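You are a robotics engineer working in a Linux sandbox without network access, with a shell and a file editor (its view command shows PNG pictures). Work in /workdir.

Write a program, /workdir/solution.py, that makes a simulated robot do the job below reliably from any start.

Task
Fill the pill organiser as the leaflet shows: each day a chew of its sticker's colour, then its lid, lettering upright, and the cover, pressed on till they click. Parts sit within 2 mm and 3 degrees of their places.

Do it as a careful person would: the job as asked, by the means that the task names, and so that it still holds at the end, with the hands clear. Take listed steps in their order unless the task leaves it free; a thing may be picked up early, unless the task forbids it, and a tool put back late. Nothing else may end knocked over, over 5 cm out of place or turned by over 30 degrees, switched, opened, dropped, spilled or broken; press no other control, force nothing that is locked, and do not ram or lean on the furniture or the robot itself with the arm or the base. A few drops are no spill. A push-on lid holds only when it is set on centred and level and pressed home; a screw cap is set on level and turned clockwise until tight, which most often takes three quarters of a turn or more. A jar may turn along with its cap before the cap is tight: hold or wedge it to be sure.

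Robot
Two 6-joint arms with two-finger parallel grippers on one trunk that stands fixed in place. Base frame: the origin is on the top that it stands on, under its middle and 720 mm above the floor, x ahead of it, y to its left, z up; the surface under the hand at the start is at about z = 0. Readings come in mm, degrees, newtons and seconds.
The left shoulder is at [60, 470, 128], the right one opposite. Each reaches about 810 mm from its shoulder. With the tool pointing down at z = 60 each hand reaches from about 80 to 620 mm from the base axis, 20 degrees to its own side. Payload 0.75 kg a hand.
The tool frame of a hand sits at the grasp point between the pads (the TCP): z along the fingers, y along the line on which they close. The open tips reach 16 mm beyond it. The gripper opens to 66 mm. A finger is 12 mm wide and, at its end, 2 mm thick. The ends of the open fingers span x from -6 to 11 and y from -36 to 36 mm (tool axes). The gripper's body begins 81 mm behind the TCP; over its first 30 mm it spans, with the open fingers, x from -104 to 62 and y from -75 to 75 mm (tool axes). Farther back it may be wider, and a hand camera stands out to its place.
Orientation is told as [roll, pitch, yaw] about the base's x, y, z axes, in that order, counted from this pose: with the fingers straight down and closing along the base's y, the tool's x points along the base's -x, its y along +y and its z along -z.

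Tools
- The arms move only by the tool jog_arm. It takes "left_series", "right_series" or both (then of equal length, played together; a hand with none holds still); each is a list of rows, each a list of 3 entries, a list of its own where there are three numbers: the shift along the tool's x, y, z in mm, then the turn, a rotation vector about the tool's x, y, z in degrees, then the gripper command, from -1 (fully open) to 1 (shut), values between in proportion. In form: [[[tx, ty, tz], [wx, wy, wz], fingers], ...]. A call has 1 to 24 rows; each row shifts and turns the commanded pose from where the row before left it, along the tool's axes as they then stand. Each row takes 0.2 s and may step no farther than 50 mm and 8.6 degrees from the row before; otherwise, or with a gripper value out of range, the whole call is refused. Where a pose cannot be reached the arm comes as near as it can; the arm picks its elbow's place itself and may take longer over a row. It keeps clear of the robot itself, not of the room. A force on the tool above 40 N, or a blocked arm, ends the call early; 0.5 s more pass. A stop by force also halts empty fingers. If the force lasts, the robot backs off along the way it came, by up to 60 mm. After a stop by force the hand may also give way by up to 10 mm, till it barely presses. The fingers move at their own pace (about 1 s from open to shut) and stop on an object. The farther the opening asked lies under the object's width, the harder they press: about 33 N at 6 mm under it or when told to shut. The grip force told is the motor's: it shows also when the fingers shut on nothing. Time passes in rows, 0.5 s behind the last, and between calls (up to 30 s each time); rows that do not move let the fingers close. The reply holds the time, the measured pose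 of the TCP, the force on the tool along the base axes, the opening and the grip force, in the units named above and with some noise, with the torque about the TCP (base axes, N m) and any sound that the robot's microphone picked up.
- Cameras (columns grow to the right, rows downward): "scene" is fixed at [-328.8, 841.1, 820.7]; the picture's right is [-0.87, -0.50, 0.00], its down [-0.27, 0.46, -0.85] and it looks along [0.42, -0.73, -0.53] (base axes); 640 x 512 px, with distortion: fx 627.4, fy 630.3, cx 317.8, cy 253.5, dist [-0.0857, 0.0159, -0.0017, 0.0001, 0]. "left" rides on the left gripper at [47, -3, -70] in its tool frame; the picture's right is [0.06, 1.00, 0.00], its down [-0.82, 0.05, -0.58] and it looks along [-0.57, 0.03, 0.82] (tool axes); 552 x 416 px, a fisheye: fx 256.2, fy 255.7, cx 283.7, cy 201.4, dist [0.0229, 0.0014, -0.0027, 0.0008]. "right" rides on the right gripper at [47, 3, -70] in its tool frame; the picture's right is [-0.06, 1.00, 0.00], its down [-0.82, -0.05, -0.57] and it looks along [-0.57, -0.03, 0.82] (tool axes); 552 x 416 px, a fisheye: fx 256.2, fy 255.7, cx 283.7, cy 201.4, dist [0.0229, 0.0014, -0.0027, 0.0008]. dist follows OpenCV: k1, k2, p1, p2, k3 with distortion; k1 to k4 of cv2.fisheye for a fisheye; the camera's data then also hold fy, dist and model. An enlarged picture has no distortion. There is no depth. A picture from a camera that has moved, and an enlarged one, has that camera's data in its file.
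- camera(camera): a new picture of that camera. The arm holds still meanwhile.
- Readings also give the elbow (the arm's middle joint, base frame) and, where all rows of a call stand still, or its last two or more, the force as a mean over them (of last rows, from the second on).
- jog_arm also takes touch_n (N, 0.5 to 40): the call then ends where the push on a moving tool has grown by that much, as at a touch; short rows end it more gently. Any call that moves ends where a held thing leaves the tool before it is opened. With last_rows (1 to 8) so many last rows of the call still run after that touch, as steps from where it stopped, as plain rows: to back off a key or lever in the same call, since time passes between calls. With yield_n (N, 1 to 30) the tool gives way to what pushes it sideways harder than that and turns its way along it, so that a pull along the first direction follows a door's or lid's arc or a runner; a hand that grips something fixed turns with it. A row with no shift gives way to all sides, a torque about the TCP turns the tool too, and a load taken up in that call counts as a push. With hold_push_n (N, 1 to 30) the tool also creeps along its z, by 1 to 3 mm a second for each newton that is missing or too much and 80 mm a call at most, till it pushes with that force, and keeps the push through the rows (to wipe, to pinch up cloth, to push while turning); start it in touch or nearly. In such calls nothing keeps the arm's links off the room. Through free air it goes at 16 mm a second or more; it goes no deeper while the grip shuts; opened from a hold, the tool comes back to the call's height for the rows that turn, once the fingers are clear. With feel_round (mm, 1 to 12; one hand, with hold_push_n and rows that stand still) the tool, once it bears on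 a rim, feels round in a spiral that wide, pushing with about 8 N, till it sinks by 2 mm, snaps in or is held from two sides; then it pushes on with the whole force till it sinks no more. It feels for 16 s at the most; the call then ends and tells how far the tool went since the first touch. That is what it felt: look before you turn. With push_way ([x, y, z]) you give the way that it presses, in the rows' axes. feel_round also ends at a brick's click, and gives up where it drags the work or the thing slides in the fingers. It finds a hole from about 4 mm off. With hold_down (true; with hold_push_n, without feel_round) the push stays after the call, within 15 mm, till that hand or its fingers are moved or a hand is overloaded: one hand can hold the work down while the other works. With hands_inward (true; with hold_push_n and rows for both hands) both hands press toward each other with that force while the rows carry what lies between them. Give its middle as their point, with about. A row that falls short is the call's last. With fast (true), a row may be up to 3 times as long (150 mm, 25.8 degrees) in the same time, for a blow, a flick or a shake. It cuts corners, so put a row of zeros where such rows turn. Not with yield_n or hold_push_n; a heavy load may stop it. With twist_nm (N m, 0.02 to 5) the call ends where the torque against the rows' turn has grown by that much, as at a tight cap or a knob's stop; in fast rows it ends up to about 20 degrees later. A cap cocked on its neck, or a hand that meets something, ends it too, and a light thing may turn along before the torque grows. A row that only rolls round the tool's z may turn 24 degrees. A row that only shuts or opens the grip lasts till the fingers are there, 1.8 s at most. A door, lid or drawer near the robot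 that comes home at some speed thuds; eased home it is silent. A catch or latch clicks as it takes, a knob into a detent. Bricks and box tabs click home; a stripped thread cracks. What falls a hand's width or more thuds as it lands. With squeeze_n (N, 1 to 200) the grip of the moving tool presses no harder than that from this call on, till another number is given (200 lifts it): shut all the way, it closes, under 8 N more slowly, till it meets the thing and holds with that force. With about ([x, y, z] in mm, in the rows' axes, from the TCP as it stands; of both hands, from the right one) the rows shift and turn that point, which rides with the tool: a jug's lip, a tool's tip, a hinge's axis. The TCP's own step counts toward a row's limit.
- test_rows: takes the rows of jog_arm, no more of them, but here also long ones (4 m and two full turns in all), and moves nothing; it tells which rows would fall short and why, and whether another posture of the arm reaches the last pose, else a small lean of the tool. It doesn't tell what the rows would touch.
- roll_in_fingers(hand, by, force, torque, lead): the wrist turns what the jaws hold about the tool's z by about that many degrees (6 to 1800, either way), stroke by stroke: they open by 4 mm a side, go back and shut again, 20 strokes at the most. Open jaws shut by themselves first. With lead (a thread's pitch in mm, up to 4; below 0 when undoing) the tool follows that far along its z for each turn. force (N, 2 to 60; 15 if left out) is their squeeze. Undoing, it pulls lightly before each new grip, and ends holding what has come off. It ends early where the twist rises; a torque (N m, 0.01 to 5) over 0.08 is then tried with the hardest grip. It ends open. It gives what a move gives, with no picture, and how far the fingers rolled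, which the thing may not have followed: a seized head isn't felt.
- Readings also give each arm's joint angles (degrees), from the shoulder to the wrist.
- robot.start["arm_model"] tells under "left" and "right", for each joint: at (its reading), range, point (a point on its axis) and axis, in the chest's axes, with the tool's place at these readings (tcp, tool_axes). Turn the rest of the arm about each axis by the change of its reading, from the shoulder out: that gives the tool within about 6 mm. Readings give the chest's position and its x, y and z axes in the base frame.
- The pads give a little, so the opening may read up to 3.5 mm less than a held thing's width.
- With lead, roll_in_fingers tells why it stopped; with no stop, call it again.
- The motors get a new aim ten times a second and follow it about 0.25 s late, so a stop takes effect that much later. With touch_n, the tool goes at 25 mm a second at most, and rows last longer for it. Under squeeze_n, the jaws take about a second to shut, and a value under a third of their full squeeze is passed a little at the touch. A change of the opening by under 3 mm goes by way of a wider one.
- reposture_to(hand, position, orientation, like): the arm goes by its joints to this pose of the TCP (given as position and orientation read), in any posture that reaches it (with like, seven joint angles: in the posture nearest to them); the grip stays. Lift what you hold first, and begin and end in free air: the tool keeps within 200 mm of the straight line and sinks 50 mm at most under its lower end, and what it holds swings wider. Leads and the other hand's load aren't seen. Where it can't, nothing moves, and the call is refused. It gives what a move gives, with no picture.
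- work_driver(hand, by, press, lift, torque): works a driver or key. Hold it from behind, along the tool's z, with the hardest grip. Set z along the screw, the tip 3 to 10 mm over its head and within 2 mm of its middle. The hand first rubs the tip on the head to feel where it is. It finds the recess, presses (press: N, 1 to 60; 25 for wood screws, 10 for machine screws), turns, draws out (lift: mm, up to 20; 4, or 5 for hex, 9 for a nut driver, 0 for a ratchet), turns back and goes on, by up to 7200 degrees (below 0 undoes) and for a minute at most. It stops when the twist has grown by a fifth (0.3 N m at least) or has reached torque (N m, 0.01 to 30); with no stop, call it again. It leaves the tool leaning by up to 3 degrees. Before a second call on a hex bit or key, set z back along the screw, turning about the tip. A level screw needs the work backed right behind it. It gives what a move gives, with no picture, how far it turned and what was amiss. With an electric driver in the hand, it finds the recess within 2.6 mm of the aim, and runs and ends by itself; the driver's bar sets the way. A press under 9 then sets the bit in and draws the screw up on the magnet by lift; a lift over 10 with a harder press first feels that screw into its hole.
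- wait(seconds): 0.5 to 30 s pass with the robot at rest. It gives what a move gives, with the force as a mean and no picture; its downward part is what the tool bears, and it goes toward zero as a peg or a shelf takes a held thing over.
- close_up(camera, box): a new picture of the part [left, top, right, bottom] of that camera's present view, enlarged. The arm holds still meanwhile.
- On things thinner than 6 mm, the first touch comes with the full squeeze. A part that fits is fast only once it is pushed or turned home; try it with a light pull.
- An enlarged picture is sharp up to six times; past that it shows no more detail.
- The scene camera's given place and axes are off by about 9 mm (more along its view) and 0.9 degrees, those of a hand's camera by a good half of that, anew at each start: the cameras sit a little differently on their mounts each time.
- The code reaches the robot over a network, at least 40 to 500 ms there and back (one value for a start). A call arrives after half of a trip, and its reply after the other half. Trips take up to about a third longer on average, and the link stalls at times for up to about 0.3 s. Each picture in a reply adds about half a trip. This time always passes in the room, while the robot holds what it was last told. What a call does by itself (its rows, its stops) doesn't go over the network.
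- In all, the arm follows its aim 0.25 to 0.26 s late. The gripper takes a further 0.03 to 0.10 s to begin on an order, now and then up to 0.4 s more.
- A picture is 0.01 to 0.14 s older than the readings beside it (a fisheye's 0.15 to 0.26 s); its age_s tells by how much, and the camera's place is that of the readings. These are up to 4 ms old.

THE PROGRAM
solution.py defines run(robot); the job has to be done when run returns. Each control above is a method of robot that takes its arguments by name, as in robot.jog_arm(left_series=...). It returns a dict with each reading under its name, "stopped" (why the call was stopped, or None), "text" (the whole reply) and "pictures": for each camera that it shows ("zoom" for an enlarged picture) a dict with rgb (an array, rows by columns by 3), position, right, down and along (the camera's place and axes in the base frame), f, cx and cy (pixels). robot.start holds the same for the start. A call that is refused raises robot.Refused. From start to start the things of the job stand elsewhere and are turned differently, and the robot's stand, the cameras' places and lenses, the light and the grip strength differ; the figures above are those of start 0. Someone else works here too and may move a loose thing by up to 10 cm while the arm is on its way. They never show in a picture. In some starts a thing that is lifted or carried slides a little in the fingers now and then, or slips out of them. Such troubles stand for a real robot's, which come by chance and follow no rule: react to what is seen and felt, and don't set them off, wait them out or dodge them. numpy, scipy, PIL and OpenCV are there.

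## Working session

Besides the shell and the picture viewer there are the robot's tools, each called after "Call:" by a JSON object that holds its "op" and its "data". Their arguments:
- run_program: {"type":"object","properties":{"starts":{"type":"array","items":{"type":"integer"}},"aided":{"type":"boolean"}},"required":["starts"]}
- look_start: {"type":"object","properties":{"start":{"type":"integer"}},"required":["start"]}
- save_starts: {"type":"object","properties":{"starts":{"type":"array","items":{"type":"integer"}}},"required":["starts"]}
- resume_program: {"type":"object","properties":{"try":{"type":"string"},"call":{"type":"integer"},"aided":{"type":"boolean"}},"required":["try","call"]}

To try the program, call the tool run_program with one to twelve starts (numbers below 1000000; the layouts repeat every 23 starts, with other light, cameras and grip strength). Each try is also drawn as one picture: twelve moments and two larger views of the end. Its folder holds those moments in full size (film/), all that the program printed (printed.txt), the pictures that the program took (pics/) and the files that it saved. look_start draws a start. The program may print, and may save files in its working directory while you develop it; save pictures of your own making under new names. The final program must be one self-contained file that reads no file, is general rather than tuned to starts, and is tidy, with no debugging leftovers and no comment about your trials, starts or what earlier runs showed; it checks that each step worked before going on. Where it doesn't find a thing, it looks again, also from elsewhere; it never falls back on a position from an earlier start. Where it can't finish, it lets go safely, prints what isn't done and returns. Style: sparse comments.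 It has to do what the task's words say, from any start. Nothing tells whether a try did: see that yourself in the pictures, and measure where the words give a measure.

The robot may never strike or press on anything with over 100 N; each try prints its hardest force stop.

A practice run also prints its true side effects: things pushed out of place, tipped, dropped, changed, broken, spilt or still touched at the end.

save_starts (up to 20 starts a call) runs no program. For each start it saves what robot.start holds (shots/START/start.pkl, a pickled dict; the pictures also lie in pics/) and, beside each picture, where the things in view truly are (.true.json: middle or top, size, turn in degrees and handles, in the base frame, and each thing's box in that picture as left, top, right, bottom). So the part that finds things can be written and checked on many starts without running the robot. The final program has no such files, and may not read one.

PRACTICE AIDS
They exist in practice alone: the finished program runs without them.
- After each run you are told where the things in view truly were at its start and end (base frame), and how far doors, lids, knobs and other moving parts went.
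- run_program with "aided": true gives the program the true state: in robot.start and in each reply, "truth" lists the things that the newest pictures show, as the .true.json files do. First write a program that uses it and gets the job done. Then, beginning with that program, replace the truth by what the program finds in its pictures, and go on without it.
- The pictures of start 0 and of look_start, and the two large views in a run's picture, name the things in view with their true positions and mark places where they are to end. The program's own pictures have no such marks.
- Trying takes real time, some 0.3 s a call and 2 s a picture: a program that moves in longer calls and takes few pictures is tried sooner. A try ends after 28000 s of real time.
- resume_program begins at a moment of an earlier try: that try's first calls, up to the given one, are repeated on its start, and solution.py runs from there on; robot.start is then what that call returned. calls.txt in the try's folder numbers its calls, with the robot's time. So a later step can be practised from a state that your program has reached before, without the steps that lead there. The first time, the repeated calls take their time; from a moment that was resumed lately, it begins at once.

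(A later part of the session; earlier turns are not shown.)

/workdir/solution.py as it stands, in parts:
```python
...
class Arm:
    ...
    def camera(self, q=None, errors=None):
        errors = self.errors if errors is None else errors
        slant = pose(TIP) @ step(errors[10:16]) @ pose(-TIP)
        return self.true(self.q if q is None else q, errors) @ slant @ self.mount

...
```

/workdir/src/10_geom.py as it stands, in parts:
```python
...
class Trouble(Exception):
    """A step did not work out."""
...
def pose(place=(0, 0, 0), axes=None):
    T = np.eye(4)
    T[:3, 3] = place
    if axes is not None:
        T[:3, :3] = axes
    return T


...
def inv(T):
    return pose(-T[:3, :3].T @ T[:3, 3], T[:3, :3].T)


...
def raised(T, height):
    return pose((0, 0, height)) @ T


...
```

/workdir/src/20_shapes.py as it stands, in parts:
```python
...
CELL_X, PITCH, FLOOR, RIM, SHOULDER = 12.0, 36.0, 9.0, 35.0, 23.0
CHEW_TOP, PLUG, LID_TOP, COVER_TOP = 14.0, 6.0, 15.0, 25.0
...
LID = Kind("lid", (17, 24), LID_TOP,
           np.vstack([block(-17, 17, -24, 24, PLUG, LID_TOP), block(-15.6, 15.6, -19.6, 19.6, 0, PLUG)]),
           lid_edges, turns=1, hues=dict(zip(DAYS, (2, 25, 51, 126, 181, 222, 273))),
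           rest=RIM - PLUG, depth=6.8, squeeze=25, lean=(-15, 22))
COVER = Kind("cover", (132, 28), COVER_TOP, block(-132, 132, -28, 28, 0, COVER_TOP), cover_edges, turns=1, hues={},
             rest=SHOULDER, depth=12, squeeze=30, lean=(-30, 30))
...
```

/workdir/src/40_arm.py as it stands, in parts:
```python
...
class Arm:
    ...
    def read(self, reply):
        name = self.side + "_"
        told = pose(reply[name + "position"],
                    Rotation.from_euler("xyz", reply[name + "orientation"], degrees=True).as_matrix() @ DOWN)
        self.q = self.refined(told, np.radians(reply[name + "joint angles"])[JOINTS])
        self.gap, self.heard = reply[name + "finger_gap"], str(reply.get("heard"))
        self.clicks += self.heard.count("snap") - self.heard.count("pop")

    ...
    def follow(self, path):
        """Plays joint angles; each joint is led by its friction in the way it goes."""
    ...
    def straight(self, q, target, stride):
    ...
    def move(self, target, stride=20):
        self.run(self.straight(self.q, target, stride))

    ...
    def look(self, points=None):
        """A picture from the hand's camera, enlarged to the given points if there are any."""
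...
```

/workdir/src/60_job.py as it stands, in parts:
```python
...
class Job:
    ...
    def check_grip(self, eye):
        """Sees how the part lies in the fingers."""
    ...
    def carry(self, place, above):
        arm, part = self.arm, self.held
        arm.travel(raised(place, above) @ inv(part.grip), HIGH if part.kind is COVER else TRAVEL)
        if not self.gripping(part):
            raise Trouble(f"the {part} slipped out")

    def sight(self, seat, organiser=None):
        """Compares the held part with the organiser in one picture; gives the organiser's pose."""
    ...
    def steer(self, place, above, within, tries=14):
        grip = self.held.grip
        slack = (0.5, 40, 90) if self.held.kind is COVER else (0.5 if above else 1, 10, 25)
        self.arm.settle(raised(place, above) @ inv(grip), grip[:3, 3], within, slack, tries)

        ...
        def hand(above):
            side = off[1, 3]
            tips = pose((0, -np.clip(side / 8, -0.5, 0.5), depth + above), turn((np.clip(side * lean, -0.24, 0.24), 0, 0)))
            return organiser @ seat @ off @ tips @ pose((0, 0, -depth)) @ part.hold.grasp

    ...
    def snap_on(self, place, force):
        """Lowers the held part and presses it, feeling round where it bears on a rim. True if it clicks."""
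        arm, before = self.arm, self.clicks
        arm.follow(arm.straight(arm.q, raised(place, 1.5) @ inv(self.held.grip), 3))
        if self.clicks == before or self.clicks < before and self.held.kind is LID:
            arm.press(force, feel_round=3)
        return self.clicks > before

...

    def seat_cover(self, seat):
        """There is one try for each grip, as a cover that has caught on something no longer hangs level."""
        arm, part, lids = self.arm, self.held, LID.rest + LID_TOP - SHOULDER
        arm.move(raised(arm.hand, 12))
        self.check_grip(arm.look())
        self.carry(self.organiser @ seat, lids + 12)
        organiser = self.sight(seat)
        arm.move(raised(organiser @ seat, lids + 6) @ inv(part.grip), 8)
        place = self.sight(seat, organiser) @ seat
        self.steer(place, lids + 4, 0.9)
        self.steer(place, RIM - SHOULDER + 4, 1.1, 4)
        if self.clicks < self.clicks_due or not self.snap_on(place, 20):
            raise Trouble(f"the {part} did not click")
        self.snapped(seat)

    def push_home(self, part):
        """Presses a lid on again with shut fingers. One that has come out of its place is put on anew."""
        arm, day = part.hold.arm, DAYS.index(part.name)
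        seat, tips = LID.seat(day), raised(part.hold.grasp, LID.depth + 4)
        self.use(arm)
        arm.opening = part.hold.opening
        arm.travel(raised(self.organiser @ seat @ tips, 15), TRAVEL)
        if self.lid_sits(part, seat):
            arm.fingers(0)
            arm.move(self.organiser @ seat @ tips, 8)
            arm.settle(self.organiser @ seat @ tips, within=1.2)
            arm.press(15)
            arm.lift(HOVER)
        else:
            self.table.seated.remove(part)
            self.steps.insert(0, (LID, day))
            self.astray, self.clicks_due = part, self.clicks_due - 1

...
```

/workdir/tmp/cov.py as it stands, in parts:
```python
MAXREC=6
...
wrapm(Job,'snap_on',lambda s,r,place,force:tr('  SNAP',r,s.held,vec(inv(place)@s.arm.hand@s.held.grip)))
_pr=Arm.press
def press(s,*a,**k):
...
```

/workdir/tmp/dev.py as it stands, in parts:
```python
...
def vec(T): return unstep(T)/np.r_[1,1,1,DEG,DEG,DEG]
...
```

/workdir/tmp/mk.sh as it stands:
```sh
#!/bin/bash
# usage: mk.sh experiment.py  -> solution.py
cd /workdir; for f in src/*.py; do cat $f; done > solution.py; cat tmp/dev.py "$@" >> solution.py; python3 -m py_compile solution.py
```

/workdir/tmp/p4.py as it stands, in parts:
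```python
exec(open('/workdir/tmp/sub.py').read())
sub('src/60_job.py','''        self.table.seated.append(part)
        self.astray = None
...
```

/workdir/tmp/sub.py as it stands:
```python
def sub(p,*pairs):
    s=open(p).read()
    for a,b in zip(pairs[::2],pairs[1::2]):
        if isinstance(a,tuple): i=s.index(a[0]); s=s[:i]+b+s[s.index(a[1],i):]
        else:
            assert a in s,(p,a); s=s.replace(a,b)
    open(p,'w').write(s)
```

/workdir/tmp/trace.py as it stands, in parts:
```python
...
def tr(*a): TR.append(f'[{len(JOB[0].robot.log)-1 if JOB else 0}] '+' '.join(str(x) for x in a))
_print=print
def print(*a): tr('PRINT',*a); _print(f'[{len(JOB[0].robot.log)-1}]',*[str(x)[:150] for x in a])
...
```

Call:
{"op": "resume_program", "data": {"try": "036_start56", "call": 151, "aided": true}}

```text
start 56: the program ran to its end; ended at 316 s after 32 calls; force stops 0; side effects: none; picture: runs/039_start56/film.png
truly, at the start (base frame, mm): calcium chew middle [85.0, 24.0, 7.0], turned -144.0 degrees; iron chew middle [343.0, 165.0, 7.0], turned 122.0 degrees; calcium chew middle [436.0, 190.0, 7.0], turned 79.0 degrees; zinc chew middle [99.0, 127.0, 7.0], turned -49.0 degrees; iron chew middle [341.0, 248.0, 7.0], turned -61.0 degrees; calcium chew middle [93.0, 220.0, 7.0], turned 116.0 degrees; zinc chew middle [140.0, 40.0, 7.0], turned -52.0 degrees; monday lid middle [439.0, -386.0, 8.0], turned 56.0 degrees; tuesday lid middle [307.0, -487.0, 8.0], turned 9.0 degrees; wednesday lid middle [37.0, -98.0, 8.0], turned -116.0 degrees; thursday lid middle [124.0, -43.0, 8.0], turned -157.0 degrees; friday lid middle [172.0, -321.0, 8.0], turned 172.0 degrees; saturday lid middle [138.0, -149.0, 8.0], turned 163.0 degrees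; sunday lid middle [351.0, -280.0, 8.0], turned -169.0 degrees; organiser cover middle [433.0, -32.0, 13.0], turned -92.0 degrees; pill organiser middle [268.0, -40.0, 20.0], turned -90.0 degrees
truly, at the end (base frame, mm): calcium chew middle [85.0, 24.0, 7.0], turned -144.0 degrees; iron chew middle [343.0, 165.0, 7.0], turned 122.0 degrees; calcium chew middle [436.0, 190.0, 7.0], turned 79.0 degrees; zinc chew middle [99.0, 127.0, 7.0], turned -49.0 degrees; iron chew middle [341.0, 248.0, 7.0], turned -61.0 degrees; calcium chew middle [93.0, 220.0, 7.0], turned 116.0 degrees; zinc chew middle [140.0, 40.0, 7.0], turned -52.0 degrees; monday lid middle [281.0, 68.0, 37.0], turned -90.0 degrees; tuesday lid middle [307.0, -487.0, 8.0], turned 9.0 degrees; wednesday lid middle [37.0, -98.0, 8.0], turned -116.0 degrees; thursday lid middle [124.0, -43.0, 8.0], turned -157.0 degrees; friday lid middle [172.0, -321.0, 8.0], turned 172.0 degrees; saturday lid middle [138.0, -149.0, 8.0], turned 163.0 degrees; sunday lid middle [281.0, -148.0, 38.0], turned -89.0 degrees; organiser cover middle [433.0, -33.0, 13.0], turned -92.0 degrees; pill organiser middle [269.0, -40.0, 20.0], turned -90.0 degrees
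now [279.2, -150.1, 70.2] [1.5, 2.0, -4.7] 0.0 None  [('sunday', [281.0, -147.0, 38.0], 0), ('pill o', [269.0, -40.0, 20.0], 0)]
down [282.2, -146.6, 62.8] [0.7, 0.4, 5.0] 0.0 None  [('sunday', [281.0, -147.0, 38.0], 0), ('pill o', [269.0, -40.0, 20.0], 0)]
p15 [282.6, -145.9, 62.2] [-2.1, -5.4, 23.5] 0.0 None  [('sunday', [281.0, -147.0, 38.0], 0), ('pill o', [269.0, -39.0, 20.0], 0)]
p28 [282.6, -145.9, 62.0] [-4.8, -8.7, 32.3] 0.0 None  [('sunday', [281.0, -147.0, 38.0], 0), ('pill o', [269.0, -39.0, 20.0], 0)]
up [281.1, -147.9, 62.9] [-3.1, -5.5, 1.5] 0.0 None  [('sunday', [280.0, -149.0, 38.0], 0), ('pill o', [268.0, -41.0, 20.0], 0)]
open [282.8, -147.6, 63.5] [-0.3, -0.8, 1.0] 60.5 None  [('sunday', [279.0, -148.0, 38.0], 0), ('pill o', [267.0, -41.0, 20.0], 0)]
down [282.0, -145.7, 49.1] [1.2, 1.0, 3.9] 60.5 None  [('sunday', [279.0, -148.0, 38.0], 0), ('pill o', [267.0, -41.0, 20.0], 0)]
grip [279.0, -143.9, 48.3] [-0.1, 1.6, 6.8] 47.6 pop  [('sunday', [281.0, -148.0, 38.0], 0), ('pill o', [269.0, -40.0, 20.0], 0)]
pull [278.7, -144.5, 48.4] [0.2, 0.7, -0.5] 47.6 None  [('sunday', [280.0, -148.0, 38.0], 0), ('pill o', [268.0, -41.0, 20.0], 0)]
pull [278.0, -144.8, 49.1] [-0.3, 2.6, -5.4] 47.6 None  [('sunday', [280.0, -149.0, 39.0], 0), ('pill o', [268.0, -41.0, 21.0], 0)]
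pull [277.5, -144.6, 50.4] [1.9, 4.8, -8.4] 47.6 None  [('sunday', [279.0, -149.0, 40.0], 1), ('pill o', [267.0, -41.0, 21.0], 0)]
pull [277.4, -145.3, 52.1] [3.7, 6.5, -9.6] 47.6 None  [('sunday', [279.0, -149.0, 42.0], 1), ('pill o', [267.0, -41.0, 25.0], 1)]
down [278.7, -145.6, 51.9] [3.6, 6.6, 0.6] 47.6 None  [('sunday', [280.0, -149.0, 41.0], 1), ('pill o', [268.0, -41.0, 25.0], 1)]
p15 [279.2, -143.8, 47.1] [-6.8, -7.9, 15.0] 47.6 None  [('sunday', [281.0, -147.0, 37.0], 3), ('pill o', [269.0, -40.0, 20.0], 0)]
open [279.1, -143.6, 47.2] [0.9, 1.3, 1.9] 61.4 None  [('sunday', [281.0, -148.0, 38.0], 0), ('pill o', [269.0, -40.0, 20.0], 0)]
up [279.0, -148.3, 55.9] [-0.1, 1.6, -6.0] 61.4 None  [('sunday', [281.0, -148.0, 38.0], 0), ('pill o', [269.0, -40.0, 20.0], 0)]
```

```bash
cd /workdir && cat > tmp/peek2.py <<'E'
def run(robot):
    def show(tag,r):
        c=robot.camera(camera='scene')
        print(tag,r['right_position'],r['right_contact_force'],r['right_finger_gap'],r.get('heard'),(r['stopped'] or '')[30:90],[(t['name'][:6],t['centre'],t.get('tilt')) for t in c['truth'] if any(k in t['name'] for k in ('pill','sunday'))])
    def jog(tag,rows,**k): show(tag,robot.jog_arm(right_series=rows,**k))
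    Z=lambda z,g,n=1:[[[0,0,z],[0,0,0],g]]*n
    jog('shut',Z(0,1,2))
    jog('down',Z(4,1,4))
    for k in range(3):
        jog('p15',Z(0,1,3),hold_push_n=15,**({'feel_round':2} if k else {}))
        jog('up',Z(-5,1,3))
        jog('down',Z(3,1,4))
    jog('up',Z(-5,1,5))
E
cat src/*.py tmp/dev.py tmp/peek2.py > solution.py
```

```text
(no output)
```

Call:
{"op": "resume_program", "data": {"try": "036_start56", "call": 145, "aided": true}}

```text
start 56: the program ran to its end; ended at 311 s after 24 calls; force stops 0; side effects: none; picture: runs/040_start56/film.png
truly, at the start (base frame, mm): calcium chew middle [85.0, 24.0, 7.0], turned -144.0 degrees; iron chew middle [343.0, 165.0, 7.0], turned 122.0 degrees; calcium chew middle [436.0, 190.0, 7.0], turned 79.0 degrees; zinc chew middle [99.0, 127.0, 7.0], turned -49.0 degrees; iron chew middle [341.0, 248.0, 7.0], turned -61.0 degrees; calcium chew middle [93.0, 220.0, 7.0], turned 116.0 degrees; zinc chew middle [140.0, 40.0, 7.0], turned -52.0 degrees; monday lid middle [439.0, -386.0, 8.0], turned 56.0 degrees; tuesday lid middle [307.0, -487.0, 8.0], turned 9.0 degrees; wednesday lid middle [37.0, -98.0, 8.0], turned -116.0 degrees; thursday lid middle [124.0, -43.0, 8.0], turned -157.0 degrees; friday lid middle [172.0, -321.0, 8.0], turned 172.0 degrees; saturday lid middle [138.0, -149.0, 8.0], turned 163.0 degrees; sunday lid middle [351.0, -280.0, 8.0], turned -169.0 degrees; organiser cover middle [433.0, -32.0, 13.0], turned -92.0 degrees; pill organiser middle [268.0, -40.0, 20.0], turned -90.0 degrees
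truly, at the end (base frame, mm): calcium chew middle [85.0, 24.0, 7.0], turned -144.0 degrees; iron chew middle [343.0, 165.0, 7.0], turned 122.0 degrees; calcium chew middle [436.0, 190.0, 7.0], turned 79.0 degrees; zinc chew middle [99.0, 127.0, 7.0], turned -49.0 degrees; iron chew middle [341.0, 248.0, 7.0], turned -61.0 degrees; calcium chew middle [93.0, 220.0, 7.0], turned 116.0 degrees; zinc chew middle [140.0, 40.0, 7.0], turned -52.0 degrees; monday lid middle [280.0, 67.0, 37.0], turned -90.0 degrees; tuesday lid middle [307.0, -487.0, 8.0], turned 9.0 degrees; wednesday lid middle [37.0, -98.0, 8.0], turned -116.0 degrees; thursday lid middle [124.0, -43.0, 8.0], turned -157.0 degrees; friday lid middle [172.0, -321.0, 8.0], turned 172.0 degrees; saturday lid middle [138.0, -149.0, 8.0], turned 163.0 degrees; sunday lid middle [279.0, -149.0, 38.0], turned -90.0 degrees; organiser cover middle [433.0, -33.0, 13.0], turned -92.0 degrees; pill organiser middle [268.0, -41.0, 20.0], turned -90.0 degrees
shut [278.7, -151.3, 82.7] [2.0, 2.7, -4.5] 0.0 None  [('sunday', [280.0, -148.0, 38.0], 0), ('pill o', [269.0, -40.0, 20.0], 0)]
down [281.3, -147.6, 79.3] [0.1, 1.2, 4.7] 0.0 None  [('sunday', [280.0, -148.0, 38.0], 0), ('pill o', [269.0, -40.0, 20.0], 0)]
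p15 [281.5, -147.4, 62.6] [-0.9, -1.5, 7.3] 0.0 None  [('sunday', [280.0, -148.0, 38.0], 0), ('pill o', [269.0, -40.0, 20.0], 0)]
up [278.0, -151.7, 63.3] [0.6, -0.2, -6.7] 0.0 snap  [('sunday', [280.0, -149.0, 38.0], 0), ('pill o', [268.0, -41.0, 20.0], 0)]
down [281.1, -147.5, 63.8] [2.0, 1.3, 4.4] 0.0 None  [('sunday', [280.0, -149.0, 38.0], 0), ('pill o', [268.0, -41.0, 20.0], 0)]
p15 [281.3, -147.1, 62.3] [5.0, 7.8, 11.5] 0.0 None  [('sunday', [280.0, -149.0, 38.0], 0), ('pill o', [268.0, -40.0, 20.0], 0)]
up [276.7, -154.7, 62.8] [2.6, 4.0, -4.8] 0.0 None  [('sunday', [279.0, -149.0, 38.0], 0), ('pill o', [268.0, -41.0, 20.0], 0)]
down [278.5, -152.4, 62.5] [2.7, 3.9, 10.2] 0.0 None  [('sunday', [280.0, -148.0, 38.0], 0), ('pill o', [268.0, -40.0, 20.0], 0)]
p15 [278.7, -152.1, 62.5] [6.6, 9.5, 10.6] 0.0 None  [('sunday', [280.0, -148.0, 38.0], 0), ('pill o', [268.0, -39.0, 20.0], 0)]
up [273.6, -160.1, 62.9] [2.3, 4.6, -5.2] 0.0 None  [('sunday', [279.0, -149.0, 38.0], 0), ('pill o', [268.0, -41.0, 20.0], 0)]
down [275.8, -157.3, 62.3] [2.5, 2.2, 11.7] 0.0 None  [('sunday', [280.0, -148.0, 38.0], 0), ('pill o', [268.0, -40.0, 20.0], 0)]
up [272.0, -162.4, 74.0] [-1.0, 1.1, -6.0] 0.0 None  [('sunday', [279.0, -149.0, 38.0], 0), ('pill o', [268.0, -41.0, 20.0], 0)]
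```

```bash
cd /workdir && python3 - <<'E'
exec(open('tmp/sub.py').read())
sub('src/60_job.py',
 ('    def seat_cover(self, seat):','    def push_home('),
 '''    def seat_cover(self, seat):
        """One end goes on first, with room to spare. Drawn back till that end bears, the other one clears the rim."""
        arm, part, lids, rim = self.arm, self.held, LID.rest + LID_TOP - SHOULDER, RIM - SHOULDER
        arm.move(raised(arm.hand, 12))
        self.check_grip(arm.look())
        self.carry(self.organiser @ seat, lids + 12)
        organiser = self.sight(seat)
        arm.move(raised(organiser @ seat, lids + 6) @ inv(part.grip), 8)
        place = self.sight(seat, organiser) @ seat
        out = np.sign((place[:3, 3] - arm.shoulder) @ place[:3, 0])
        self.steer(place, lids + 4, 0.9)
        self.steer(place @ pose((1.2 * out, 0, 0)), rim + 4, 1.1, 4)
        path = [arm.q]
        for along, above in ((1.2, rim / 2), (-3.8, rim / 2), (-3.8, 2)):
            path += arm.straight(path[-1], place @ pose((along * out, 0, above)) @ inv(part.grip), 1.5)
        arm.follow(path[1:])
        if self.clicks == self.clicks_due:
            self.snap_on(place @ pose((-out, 0, 0)), 20)
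        if self.clicks <= self.clicks_due:
            raise Trouble(f"the {part} did not click")
        self.snapped(seat)

''',
 '''        if self.clicks == before or self.clicks < before and self.held.kind is LID:
''','''        if self.clicks <= before:
''')
sub('tmp/cov.py',"_pr=Arm.press",'''_sn=Job.snap_on
def snap_on(s,place,force):
    if s.held.kind is COVER:
        t=[t for t in s.robot.camera(camera='scene').get('truth') or [] if 'cover' in t['name'] or 'pill org' in t['name']]
        tr('  HOOKED',vec(inv(place)@s.arm.hand@s.held.grip),[(x['centre'],x['tilt']) for x in t],s.robot.log[-2][2][s.arm.side+'_contact_force'])
    return _sn(s,place,force)
Job.snap_on=snap_on
NC=[0]
_snapped=Job.snapped
def snapped(s,seat):
    if s.held.kind is COVER and NC[0]<REPEAT:
        NC[0]+=1; tr('COVER OK'); _print('ok',end=' '); raise Trouble('again')
    _snapped(s,seat)
Job.snapped=snapped
REPEAT=2; MAXREC=8
_pr=Arm.press''')
E
tmp/mk.sh tmp/trace.py tmp/cov.py; grep -n "shun(arm, part.place @ grasp" src/60_job.py
```

```text
585:        self.planner.shun(arm, part.place @ grasp, 2)
```

Call:
{"op": "run_program", "data": {"starts": [50,56,54,53,57,58], "aided": true}}

```text
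start 50: the program ran to its end; ended at 396 s after 243 calls; force stops 2, the hardest at 40 N; side effects: none; picture: runs/041_start50/film.png
truly, at the start (base frame, mm): calcium chew middle [514.0, -114.0, 7.0], turned 87.0 degrees; iron chew middle [329.0, 243.0, 7.0], turned 84.0 degrees; calcium chew middle [133.0, 218.0, 7.0], turned 46.0 degrees; zinc chew middle [98.0, 8.0, 7.0], turned 39.0 degrees; iron chew middle [516.0, 91.0, 7.0], turned 157.0 degrees; calcium chew middle [362.0, 113.0, 7.0], turned -111.0 degrees; zinc chew middle [373.0, 232.0, 7.0], turned 35.0 degrees; monday lid middle [313.0, -416.0, 8.0], turned 71.0 degrees; tuesday lid middle [57.0, -342.0, 8.0], turned -156.0 degrees; wednesday lid middle [464.0, -286.0, 8.0], turned 86.0 degrees; thursday lid middle [427.0, -473.0, 8.0], turned 118.0 degrees; friday lid middle [210.0, -48.0, 8.0], turned -156.0 degrees; saturday lid middle [345.0, -299.0, 8.0], turned -173.0 degrees; sunday lid middle [191.0, -310.0, 8.0], turned -132.0 degrees; organiser cover middle [435.0, -68.0, 13.0], turned -84.0 degrees; pill organiser middle [318.0, -90.0, 20.0], turned -90.0 degrees
truly, at the end (base frame, mm): calcium chew middle [514.0, -114.0, 7.0], turned 87.0 degrees; iron chew middle [329.0, 243.0, 7.0], turned 84.0 degrees; calcium chew middle [133.0, 218.0, 7.0], turned 46.0 degrees; zinc chew middle [98.0, 8.0, 7.0], turned 39.0 degrees; iron chew middle [516.0, 91.0, 7.0], turned 157.0 degrees; calcium chew middle [362.0, 113.0, 7.0], turned -111.0 degrees; zinc chew middle [373.0, 232.0, 7.0], turned 35.0 degrees; monday lid middle [426.0, 45.0, 32.0], turned -84.0 degrees; tuesday lid middle [57.0, -342.0, 8.0], turned -156.0 degrees; wednesday lid middle [464.0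, -286.0, 8.0], turned 86.0 degrees; thursday lid middle [427.0, -473.0, 8.0], turned 118.0 degrees; friday lid middle [210.0, -48.0, 8.0], turned -156.0 degrees; saturday lid middle [345.0, -299.0, 8.0], turned -173.0 degrees; sunday lid middle [449.0, -170.0, 32.0], turned -84.0 degrees; organiser cover middle [438.0, -62.0, 30.0], turned -84.0 degrees; pill organiser middle [426.0, -64.0, 15.0], turned -84.0 degrees
[98] Trying again: the clear cover is not where it was
ok [143] Trying again: again
[150] Trying again: the right arm was stopped: stopped in row 3 (right hand): the force on the tool passed its limit at 40 N (the readings are from after the stop); the c
[172] Trying again: the clear cover is not where it was
[185] Trying again: the clear cover is not where it was
[207] Trying again: the right arm was stopped: stopped in row 3 (right hand): the force on the tool passed its limit at 40 N (the readings are from after the stop); the c
[219] Trying again: the clear cover is not where it was
[232] Trying again: the clear cover is not where it was
[243] Trying again: the clear cover is not where it was
job.work()
    ~~~~~~~~^^
  File "solution.py", line 2219, in work
    try: _work(s)
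         ~~~~~^^^
  File "solution.py", line 2077, in work
    self.recover()
    ~~~~~~~~~~~~^^
  File "solution.py", line 2181, in _recover
    if NREC[0]>MAXREC: raise KeyboardInterrupt('too many troubles')
                       ^^^^^^^^^^^^^^^^^^^^^^^^^^^^^^^^^^^^^^^^^^^^
KeyboardInterrupt: too many troubles

 left 1 calls 244 clock 395.9 real 580 MB 390

start 56: the program ran to its end; ended at 348 s after 199 calls; force stops 7, the hardest at 40 N; side effects: none; picture: runs/041_start56/film.png
truly, at the start (base frame, mm): calcium chew middle [85.0, 24.0, 7.0], turned -144.0 degrees; iron chew middle [343.0, 165.0, 7.0], turned 122.0 degrees; calcium chew middle [436.0, 190.0, 7.0], turned 79.0 degrees; zinc chew middle [99.0, 127.0, 7.0], turned -49.0 degrees; iron chew middle [341.0, 248.0, 7.0], turned -61.0 degrees; calcium chew middle [93.0, 220.0, 7.0], turned 116.0 degrees; zinc chew middle [140.0, 40.0, 7.0], turned -52.0 degrees; monday lid middle [439.0, -386.0, 8.0], turned 56.0 degrees; tuesday lid middle [307.0, -487.0, 8.0], turned 9.0 degrees; wednesday lid middle [37.0, -98.0, 8.0], turned -116.0 degrees; thursday lid middle [124.0, -43.0, 8.0], turned -157.0 degrees; friday lid middle [172.0, -321.0, 8.0], turned 172.0 degrees; saturday lid middle [138.0, -149.0, 8.0], turned 163.0 degrees; sunday lid middle [351.0, -280.0, 8.0], turned -169.0 degrees; organiser cover middle [433.0, -32.0, 13.0], turned -92.0 degrees; pill organiser middle [268.0, -40.0, 20.0], turned -90.0 degrees
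truly, at the end (base frame, mm): calcium chew middle [85.0, 24.0, 7.0], turned -144.0 degrees; iron chew middle [343.0, 165.0, 7.0], turned 122.0 degrees; calcium chew middle [436.0, 190.0, 7.0], turned 79.0 degrees; zinc chew middle [99.0, 127.0, 7.0], turned -49.0 degrees; iron chew middle [341.0, 248.0, 7.0], turned -61.0 degrees; calcium chew middle [93.0, 220.0, 7.0], turned 116.0 degrees; zinc chew middle [140.0, 40.0, 7.0], turned -52.0 degrees; monday lid middle [431.0, 70.0, 32.0], turned -92.0 degrees; tuesday lid middle [307.0, -487.0, 8.0], turned 9.0 degrees; wednesday lid middle [37.0, -98.0, 8.0], turned -116.0 degrees; thursday lid middle [124.0, -43.0, 8.0], turned -157.0 degrees; friday lid middle [172.0, -321.0, 8.0], turned 172.0 degrees; saturday lid middle [138.0, -149.0, 8.0], turned 163.0 degrees; sunday lid middle [425.0, -146.0, 32.0], turned -92.0 degrees; organiser cover middle [428.0, -38.0, 30.0], turned -92.0 degrees; pill organiser middle [416.0, -38.0, 15.0], turned -92.0 degrees
ok [127] Trying again: again
[133] Trying again: the right arm was stopped: stopped in row 3 (right hand): the force on the tool passed its limit at 40 N (the readings are from after the stop); the c
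[139] Trying again: the right arm was stopped: stopped in row 4 (right hand): the force on the tool passed its limit at 40 N (the readings are from after the stop); the c
[145] Trying again: the right arm was stopped: stopped in row 3 (right hand): the force on the tool passed its limit at 40 N (the readings are from after the stop); the c
[152] Trying again: the right arm was stopped: stopped in row 3 (right hand): the force on the tool passed its limit at 40 N (the readings are from after the stop); the c
[158] Trying again: the right arm was stopped: stopped in row 3 (right hand): the force on the tool passed its limit at 40 N (the readings are from after the stop); the c
[164] Trying again: the right arm was stopped: stopped in row 3 (right hand): the force on the tool passed its limit at 40 N (the readings are from after the stop); the c
[172] Trying again: the right arm was stopped: stopped in row 3 (right hand): the force on the tool passed its limit at 40 N (the readings are from after the stop); the c
[199] Trying again: the clear cover is not where it was
job.work()
    ~~~~~~~~^^
  File "solution.py", line 2219, in work
    try: _work(s)
         ~~~~~^^^
  File "solution.py", line 2077, in work
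    self.recover()
    ~~~~~~~~~~~~^^
  File "solution.py", line 2181, in _recover
    if NREC[0]>MAXREC: raise KeyboardInterrupt('too many troubles')
                       ^^^^^^^^^^^^^^^^^^^^^^^^^^^^^^^^^^^^^^^^^^^^
KeyboardInterrupt: too many troubles

 left 1 calls 200 clock 347.3 real 520 MB 319

start 54: the program ran to its end; ended at 576 s after 306 calls; force stops 1, the hardest at 40 N; side effects: none; picture: runs/041_start54/film.png
truly, at the start (base frame, mm): calcium chew middle [230.0, -111.0, 7.0], turned -171.0 degrees; iron chew middle [312.0, 162.0, 7.0], turned 37.0 degrees; calcium chew middle [388.0, 117.0, 7.0], turned 177.0 degrees; zinc chew middle [367.0, 230.0, 7.0], turned 111.0 degrees; iron chew middle [278.0, 325.0, 7.0], turned -101.0 degrees; calcium chew middle [314.0, 276.0, 7.0], turned 58.0 degrees; zinc chew middle [505.0, 290.0, 7.0], turned -150.0 degrees; monday lid middle [126.0, -293.0, 8.0], turned -13.0 degrees; tuesday lid middle [476.0, -279.0, 8.0], turned 75.0 degrees; wednesday lid middle [369.0, -417.0, 8.0], turned -24.0 degrees; thursday lid middle [497.0, -208.0, 8.0], turned 139.0 degrees; friday lid middle [142.0, -160.0, 8.0], turned 8.0 degrees; saturday lid middle [258.0, -304.0, 8.0], turned 30.0 degrees; sunday lid middle [224.0, -162.0, 8.0], turned 4.0 degrees; organiser cover middle [469.0, 1.0, 13.0], turned -79.0 degrees; pill organiser middle [318.0, -40.0, 20.0], turned -90.0 degrees
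truly, at the end (base frame, mm): calcium chew middle [230.0, -111.0, 7.0], turned -171.0 degrees; iron chew middle [312.0, 162.0, 7.0], turned 37.0 degrees; calcium chew middle [380.0, 124.0, 9.0], turned -17.0 degrees; zinc chew middle [367.0, 230.0, 7.0], turned 111.0 degrees; iron chew middle [278.0, 325.0, 7.0], turned -101.0 degrees; calcium chew middle [314.0, 276.0, 7.0], turned 58.0 degrees; zinc chew middle [505.0, 290.0, 7.0], turned -150.0 degrees; monday lid middle [449.0, 107.0, 32.0], turned -80.0 degrees; tuesday lid middle [476.0, -279.0, 8.0], turned 75.0 degrees; wednesday lid middle [369.0, -417.0, 8.0], turned -24.0 degrees; thursday lid middle [497.0, -208.0, 8.0], turned 139.0 degrees; friday lid middle [142.0, -160.0, 8.0], turned 8.0 degrees; saturday lid middle [258.0, -304.0, 8.0], turned 30.0 degrees; sunday lid middle [485.0, -106.0, 32.0], turned -80.0 degrees; organiser cover middle [467.0, 1.0, 30.0], turned -80.0 degrees; pill organiser middle [455.0, -1.0, 15.0], turned -80.0 degrees
[108] Trying again: the clear cover is not where it was
ok [156] Trying again: again
[165] Trying again: the left arm was stopped: stopped in row 1 (left hand): the force on the tool passed its limit at 40 N (the readings are from after the stop); the com
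[235] Trying again: the organiser is not seen well enough
[303] Trying again: a move of the left arm was refused: row 1 steps farther than a row can; nothing moved
(parts := self.find(kind, name)):
                     ~~~~~~~~~^^^^^^^^^^^^
  File "solution.py", line 1567, in find
    self.take_stock(list(self.tour(shift)))
                         ~~~~~~~~~^^^^^^^
  File "solution.py", line 2187, in _tr
    if NT[0]>MAXT: raise KeyboardInterrupt('too many tours')
                   ^^^^^^^^^^^^^^^^^^^^^^^^^^^^^^^^^^^^^^^^^
KeyboardInterrupt: too many tours

 left 1 calls 306 clock 575.5 real 785 MB 460

start 53: the program ran to its end; ended at 310 s after 161 calls; force stops 7, the hardest at 52 N; side effects: week case is still touched; week cover is still touched; picture: runs/041_start53/film.png
truly, at the start (base frame, mm): calcium chew middle [380.0, 68.0, 7.0], turned 1.0 degrees; iron chew middle [180.0, -50.0, 7.0], turned -69.0 degrees; calcium chew middle [259.0, 42.0, 7.0], turned 169.0 degrees; zinc chew middle [218.0, -41.0, 7.0], turned -96.0 degrees; iron chew middle [460.0, 56.0, 7.0], turned 36.0 degrees; calcium chew middle [196.0, -242.0, 7.0], turned 178.0 degrees; zinc chew middle [303.0, 27.0, 7.0], turned 180.0 degrees; monday lid middle [215.0, -408.0, 8.0], turned -22.0 degrees; tuesday lid middle [196.0, -140.0, 8.0], turned -168.0 degrees; wednesday lid middle [330.0, -399.0, 8.0], turned -47.0 degrees; thursday lid middle [260.0, -510.0, 8.0], turned -113.0 degrees; friday lid middle [480.0, -511.0, 8.0], turned 43.0 degrees; saturday lid middle [130.0, -175.0, 8.0], turned -161.0 degrees; sunday lid middle [338.0, -521.0, 8.0], turned 56.0 degrees; organiser cover middle [416.0, -206.0, 13.0], turned -93.0 degrees; price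 ticket middle [230.0, 204.0, 29.0], turned -90.0 degrees
truly, at the end (base frame, mm): calcium chew middle [380.0, 68.0, 7.0], turned 1.0 degrees; iron chew middle [180.0, -50.0, 7.0], turned -69.0 degrees; calcium chew middle [259.0, 42.0, 7.0], turned 169.0 degrees; zinc chew middle [218.0, -41.0, 7.0], turned -96.0 degrees; iron chew middle [460.0, 56.0, 7.0], turned 36.0 degrees; calcium chew middle [196.0, -242.0, 7.0], turned 178.0 degrees; zinc chew middle [303.0, 27.0, 7.0], turned 180.0 degrees; monday lid middle [415.0, -182.0, 37.0], turned -92.0 degrees; tuesday lid middle [196.0, -140.0, 8.0], turned -168.0 degrees; wednesday lid middle [330.0, -399.0, 8.0], turned -47.0 degrees; thursday lid middle [260.0, -510.0, 8.0], turned -113.0 degrees; friday lid middle [480.0, -511.0, 8.0], turned 43.0 degrees; saturday lid middle [130.0, -175.0, 8.0], turned -161.0 degrees; sunday lid middle [409.0, -398.0, 38.0], turned -92.0 degrees; organiser cover middle [411.0, -290.0, 37.0], turned -92.0 degrees; pill organiser middle [397.0, -290.0, 23.0], turned -92.0 degrees
[103] Trying again: the clear cover is not where it was
ok [139] Trying again: again
[141] Trying again: the right arm was stopped: stopped in row 2 (right hand): the force on the tool passed its limit at 52 N (the readings are from after the stop); the c
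[145] Trying again: the right arm was stopped: stopped in row 3 (right hand): the force on the tool passed its limit at 40 N (the readings are from after the stop); the c
[148] Trying again: the right arm was stopped: stopped in row 4 (right hand): the force on the tool passed its limit at 40 N (the readings are from after the stop); the c
[151] Trying again: the right arm was stopped: stopped in row 2 (right hand): the force on the tool passed its limit at 50 N (the readings are from after the stop); the c
[154] Trying again: the right arm was stopped: stopped in row 4 (right hand): the force on the tool passed its limit at 40 N (the readings are from after the stop); the c
[157] Trying again: the right arm was stopped: stopped in row 3 (right hand): the force on the tool passed its limit at 46 N (the readings are from after the stop); the c
[161] Trying again: the right arm was stopped: stopped in row 3 (right hand): the force on the tool passed its limit at 41 N (the readings are from after the stop); the c
job.work()
    ~~~~~~~~^^
  File "solution.py", line 2219, in work
    try: _work(s)
         ~~~~~^^^
  File "solution.py", line 2077, in work
    self.recover()
    ~~~~~~~~~~~~^^
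  File "solution.py", line 2181, in _recover
    if NREC[0]>MAXREC: raise KeyboardInterrupt('too many troubles')
                       ^^^^^^^^^^^^^^^^^^^^^^^^^^^^^^^^^^^^^^^^^^^^
KeyboardInterrupt: too many troubles

 left 1 calls 162 clock 309.4 real 481 MB 332

start 57: the program ran to its end; ended at 296 s after 153 calls; force stops 8, the hardest at 49 N; side effects: week case is still touched; week cover is still touched; picture: runs/041_start57/film.png
truly, at the start (base frame, mm): calcium chew middle [258.0, 92.0, 7.0], turned 9.0 degrees; iron chew middle [201.0, -30.0, 7.0], turned 97.0 degrees; calcium chew middle [367.0, 202.0, 7.0], turned 170.0 degrees; zinc chew middle [117.0, 107.0, 7.0], turned 48.0 degrees; iron chew middle [168.0, 13.0, 7.0], turned 94.0 degrees; calcium chew middle [293.0, -299.0, 7.0], turned 138.0 degrees; zinc chew middle [315.0, 165.0, 7.0], turned -65.0 degrees; monday lid middle [201.0, -543.0, 8.0], turned -46.0 degrees; tuesday lid middle [280.0, -413.0, 8.0], turned 104.0 degrees; wednesday lid middle [388.0, -285.0, 8.0], turned 121.0 degrees; thursday lid middle [383.0, -554.0, 8.0], turned -120.0 degrees; friday lid middle [207.0, -244.0, 8.0], turned -91.0 degrees; saturday lid middle [154.0, -301.0, 8.0], turned 179.0 degrees; sunday lid middle [356.0, -352.0, 8.0], turned -95.0 degrees; organiser cover middle [420.0, -60.0, 13.0], turned -97.0 degrees; pill organiser middle [318.0, -90.0, 20.0], turned -90.0 degrees
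truly, at the end (base frame, mm): calcium chew middle [258.0, 92.0, 7.0], turned 9.0 degrees; iron chew middle [201.0, -30.0, 7.0], turned 97.0 degrees; calcium chew middle [367.0, 202.0, 7.0], turned 170.0 degrees; zinc chew middle [117.0, 107.0, 7.0], turned 48.0 degrees; iron chew middle [168.0, 13.0, 7.0], turned 94.0 degrees; calcium chew middle [293.0, -299.0, 7.0], turned 138.0 degrees; zinc chew middle [315.0, 165.0, 7.0], turned -65.0 degrees; monday lid middle [450.0, 64.0, 32.0], turned -95.0 degrees; tuesday lid middle [280.0, -413.0, 8.0], turned 104.0 degrees; wednesday lid middle [388.0, -285.0, 8.0], turned 121.0 degrees; thursday lid middle [383.0, -554.0, 8.0], turned -120.0 degrees; friday lid middle [207.0, -244.0, 8.0], turned -91.0 degrees; saturday lid middle [154.0, -301.0, 8.0], turned 179.0 degrees; sunday lid middle [432.0, -151.0, 32.0], turned -94.0 degrees; organiser cover middle [423.0, -61.0, 51.0], turned -97.0 degrees; pill organiser middle [429.0, -43.0, 15.0], turned -95.0 degrees
ok [124] Trying again: again
[128] Trying again: the right arm was stopped: stopped in row 3 (right hand): the force on the tool passed its limit at 49 N (the readings are from after the stop); the c
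[132] Trying again: the right arm was stopped: stopped in row 3 (right hand): the force on the tool passed its limit at 47 N (the readings are from after the stop); the c
[136] Trying again: the right arm was stopped: stopped in row 3 (right hand): the force on the tool passed its limit at 46 N (the readings are from after the stop); the c
[140] Trying again: the right arm was stopped: stopped in row 4 (right hand): the force on the tool passed its limit at 40 N (the readings are from after the stop); the c
[144] Trying again: the right arm was stopped: stopped in row 2 (right hand): the force on the tool passed its limit at 47 N (the readings are from after the stop); the c
[147] Trying again: the right arm was stopped: stopped in row 4 (right hand): the force on the tool passed its limit at 40 N (the readings are from after the stop); the c
[150] Trying again: the right arm was stopped: stopped in row 4 (right hand): the force on the tool passed its limit at 40 N (the readings are from after the stop); the c
[153] Trying again: the right arm was stopped: stopped in row 3 (right hand): the force on the tool passed its limit at 43 N (the readings are from after the stop); the c
job.work()
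    ~~~~~~~~^^
  File "solution.py", line 2219, in work
    try: _work(s)
         ~~~~~^^^
  File "solution.py", line 2077, in work
    self.recover()
    ~~~~~~~~~~~~^^
  File "solution.py", line 2181, in _recover
    if NREC[0]>MAXREC: raise KeyboardInterrupt('too many troubles')
                       ^^^^^^^^^^^^^^^^^^^^^^^^^^^^^^^^^^^^^^^^^^^^
KeyboardInterrupt: too many troubles

 left 1 calls 154 clock 295.4 real 447 MB 312

start 58: the program ran to its end; ended at 457 s after 270 calls; force stops 5, the hardest at 43 N; side effects: none; picture: runs/041_start58/film.png
truly, at the start (base frame, mm): calcium chew middle [485.0, -36.0, 7.0], turned -35.0 degrees; iron chew middle [231.0, -192.0, 7.0], turned -112.0 degrees; calcium chew middle [479.0, 150.0, 7.0], turned 156.0 degrees; zinc chew middle [259.0, 152.0, 7.0], turned 116.0 degrees; iron chew middle [392.0, 124.0, 7.0], turned 86.0 degrees; calcium chew middle [186.0, 159.0, 7.0], turned -52.0 degrees; zinc chew middle [178.0, -117.0, 7.0], turned -145.0 degrees; monday lid middle [354.0, -439.0, 8.0], turned 14.0 degrees; tuesday lid middle [193.0, -461.0, 8.0], turned -69.0 degrees; wednesday lid middle [48.0, -275.0, 8.0], turned -40.0 degrees; thursday lid middle [195.0, -369.0, 8.0], turned 37.0 degrees; friday lid middle [411.0, -393.0, 8.0], turned -1.0 degrees; saturday lid middle [395.0, -305.0, 8.0], turned -14.0 degrees; sunday lid middle [164.0, -258.0, 8.0], turned -28.0 degrees; organiser cover middle [424.0, -82.0, 13.0], turned -90.0 degrees; pill organiser middle [318.0, -90.0, 20.0], turned -90.0 degrees
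truly, at the end (base frame, mm): calcium chew middle [485.0, -36.0, 7.0], turned -35.0 degrees; iron chew middle [231.0, -192.0, 7.0], turned -112.0 degrees; calcium chew middle [479.0, 150.0, 7.0], turned 156.0 degrees; zinc chew middle [259.0, 152.0, 7.0], turned 116.0 degrees; iron chew middle [392.0, 124.0, 7.0], turned 86.0 degrees; calcium chew middle [186.0, 159.0, 7.0], turned -52.0 degrees; zinc chew middle [178.0, -117.0, 7.0], turned -145.0 degrees; monday lid middle [426.0, 26.0, 32.0], turned -90.0 degrees; tuesday lid middle [193.0, -461.0, 8.0], turned -69.0 degrees; wednesday lid middle [48.0, -275.0, 8.0], turned -40.0 degrees; thursday lid middle [195.0, -369.0, 8.0], turned 37.0 degrees; friday lid middle [411.0, -393.0, 8.0], turned -1.0 degrees; saturday lid middle [395.0, -305.0, 8.0], turned -14.0 degrees; sunday lid middle [427.0, -190.0, 32.0], turned -90.0 degrees; organiser cover middle [427.0, -82.0, 30.0], turned -90.0 degrees; pill organiser middle [415.0, -82.0, 15.0], turned -90.0 degrees
ok [132] Trying again: again
[137] Trying again: the right arm was stopped: stopped in row 3 (right hand): the force on the tool passed its limit at 40 N (the readings are from after the stop); the c
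[142] Trying again: the right arm was stopped: stopped in row 3 (right hand): the force on the tool passed its limit at 40 N (the readings are from after the stop); the c
[147] Trying again: the right arm was stopped: stopped in row 3 (right hand): the force on the tool passed its limit at 40 N (the readings are from after the stop); the c
[153] Trying again: the right arm was stopped: stopped in row 3 (right hand): the force on the tool passed its limit at 40 N (the readings are from after the stop); the c
[159] Trying again: the right arm was stopped: stopped in row 3 (right hand): the force on the tool passed its limit at 43 N (the readings are from after the stop); the c
[204] Trying again: the organiser is not seen well enough
[240] Trying again: the organiser is not seen well enough
[270] Trying again: the clear cover is not where it was
job.work()
    ~~~~~~~~^^
  File "solution.py", line 2219, in work
    try: _work(s)
         ~~~~~^^^
  File "solution.py", line 2077, in work
    self.recover()
    ~~~~~~~~~~~~^^
  File "solution.py", line 2181, in _recover
    if NREC[0]>MAXREC: raise KeyboardInterrupt('too many troubles')
                       ^^^^^^^^^^^^^^^^^^^^^^^^^^^^^^^^^^^^^^^^^^^^
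KeyboardInterrupt: too many troubles

 left 1 calls 271 clock 456.7 real 641 MB 370
```

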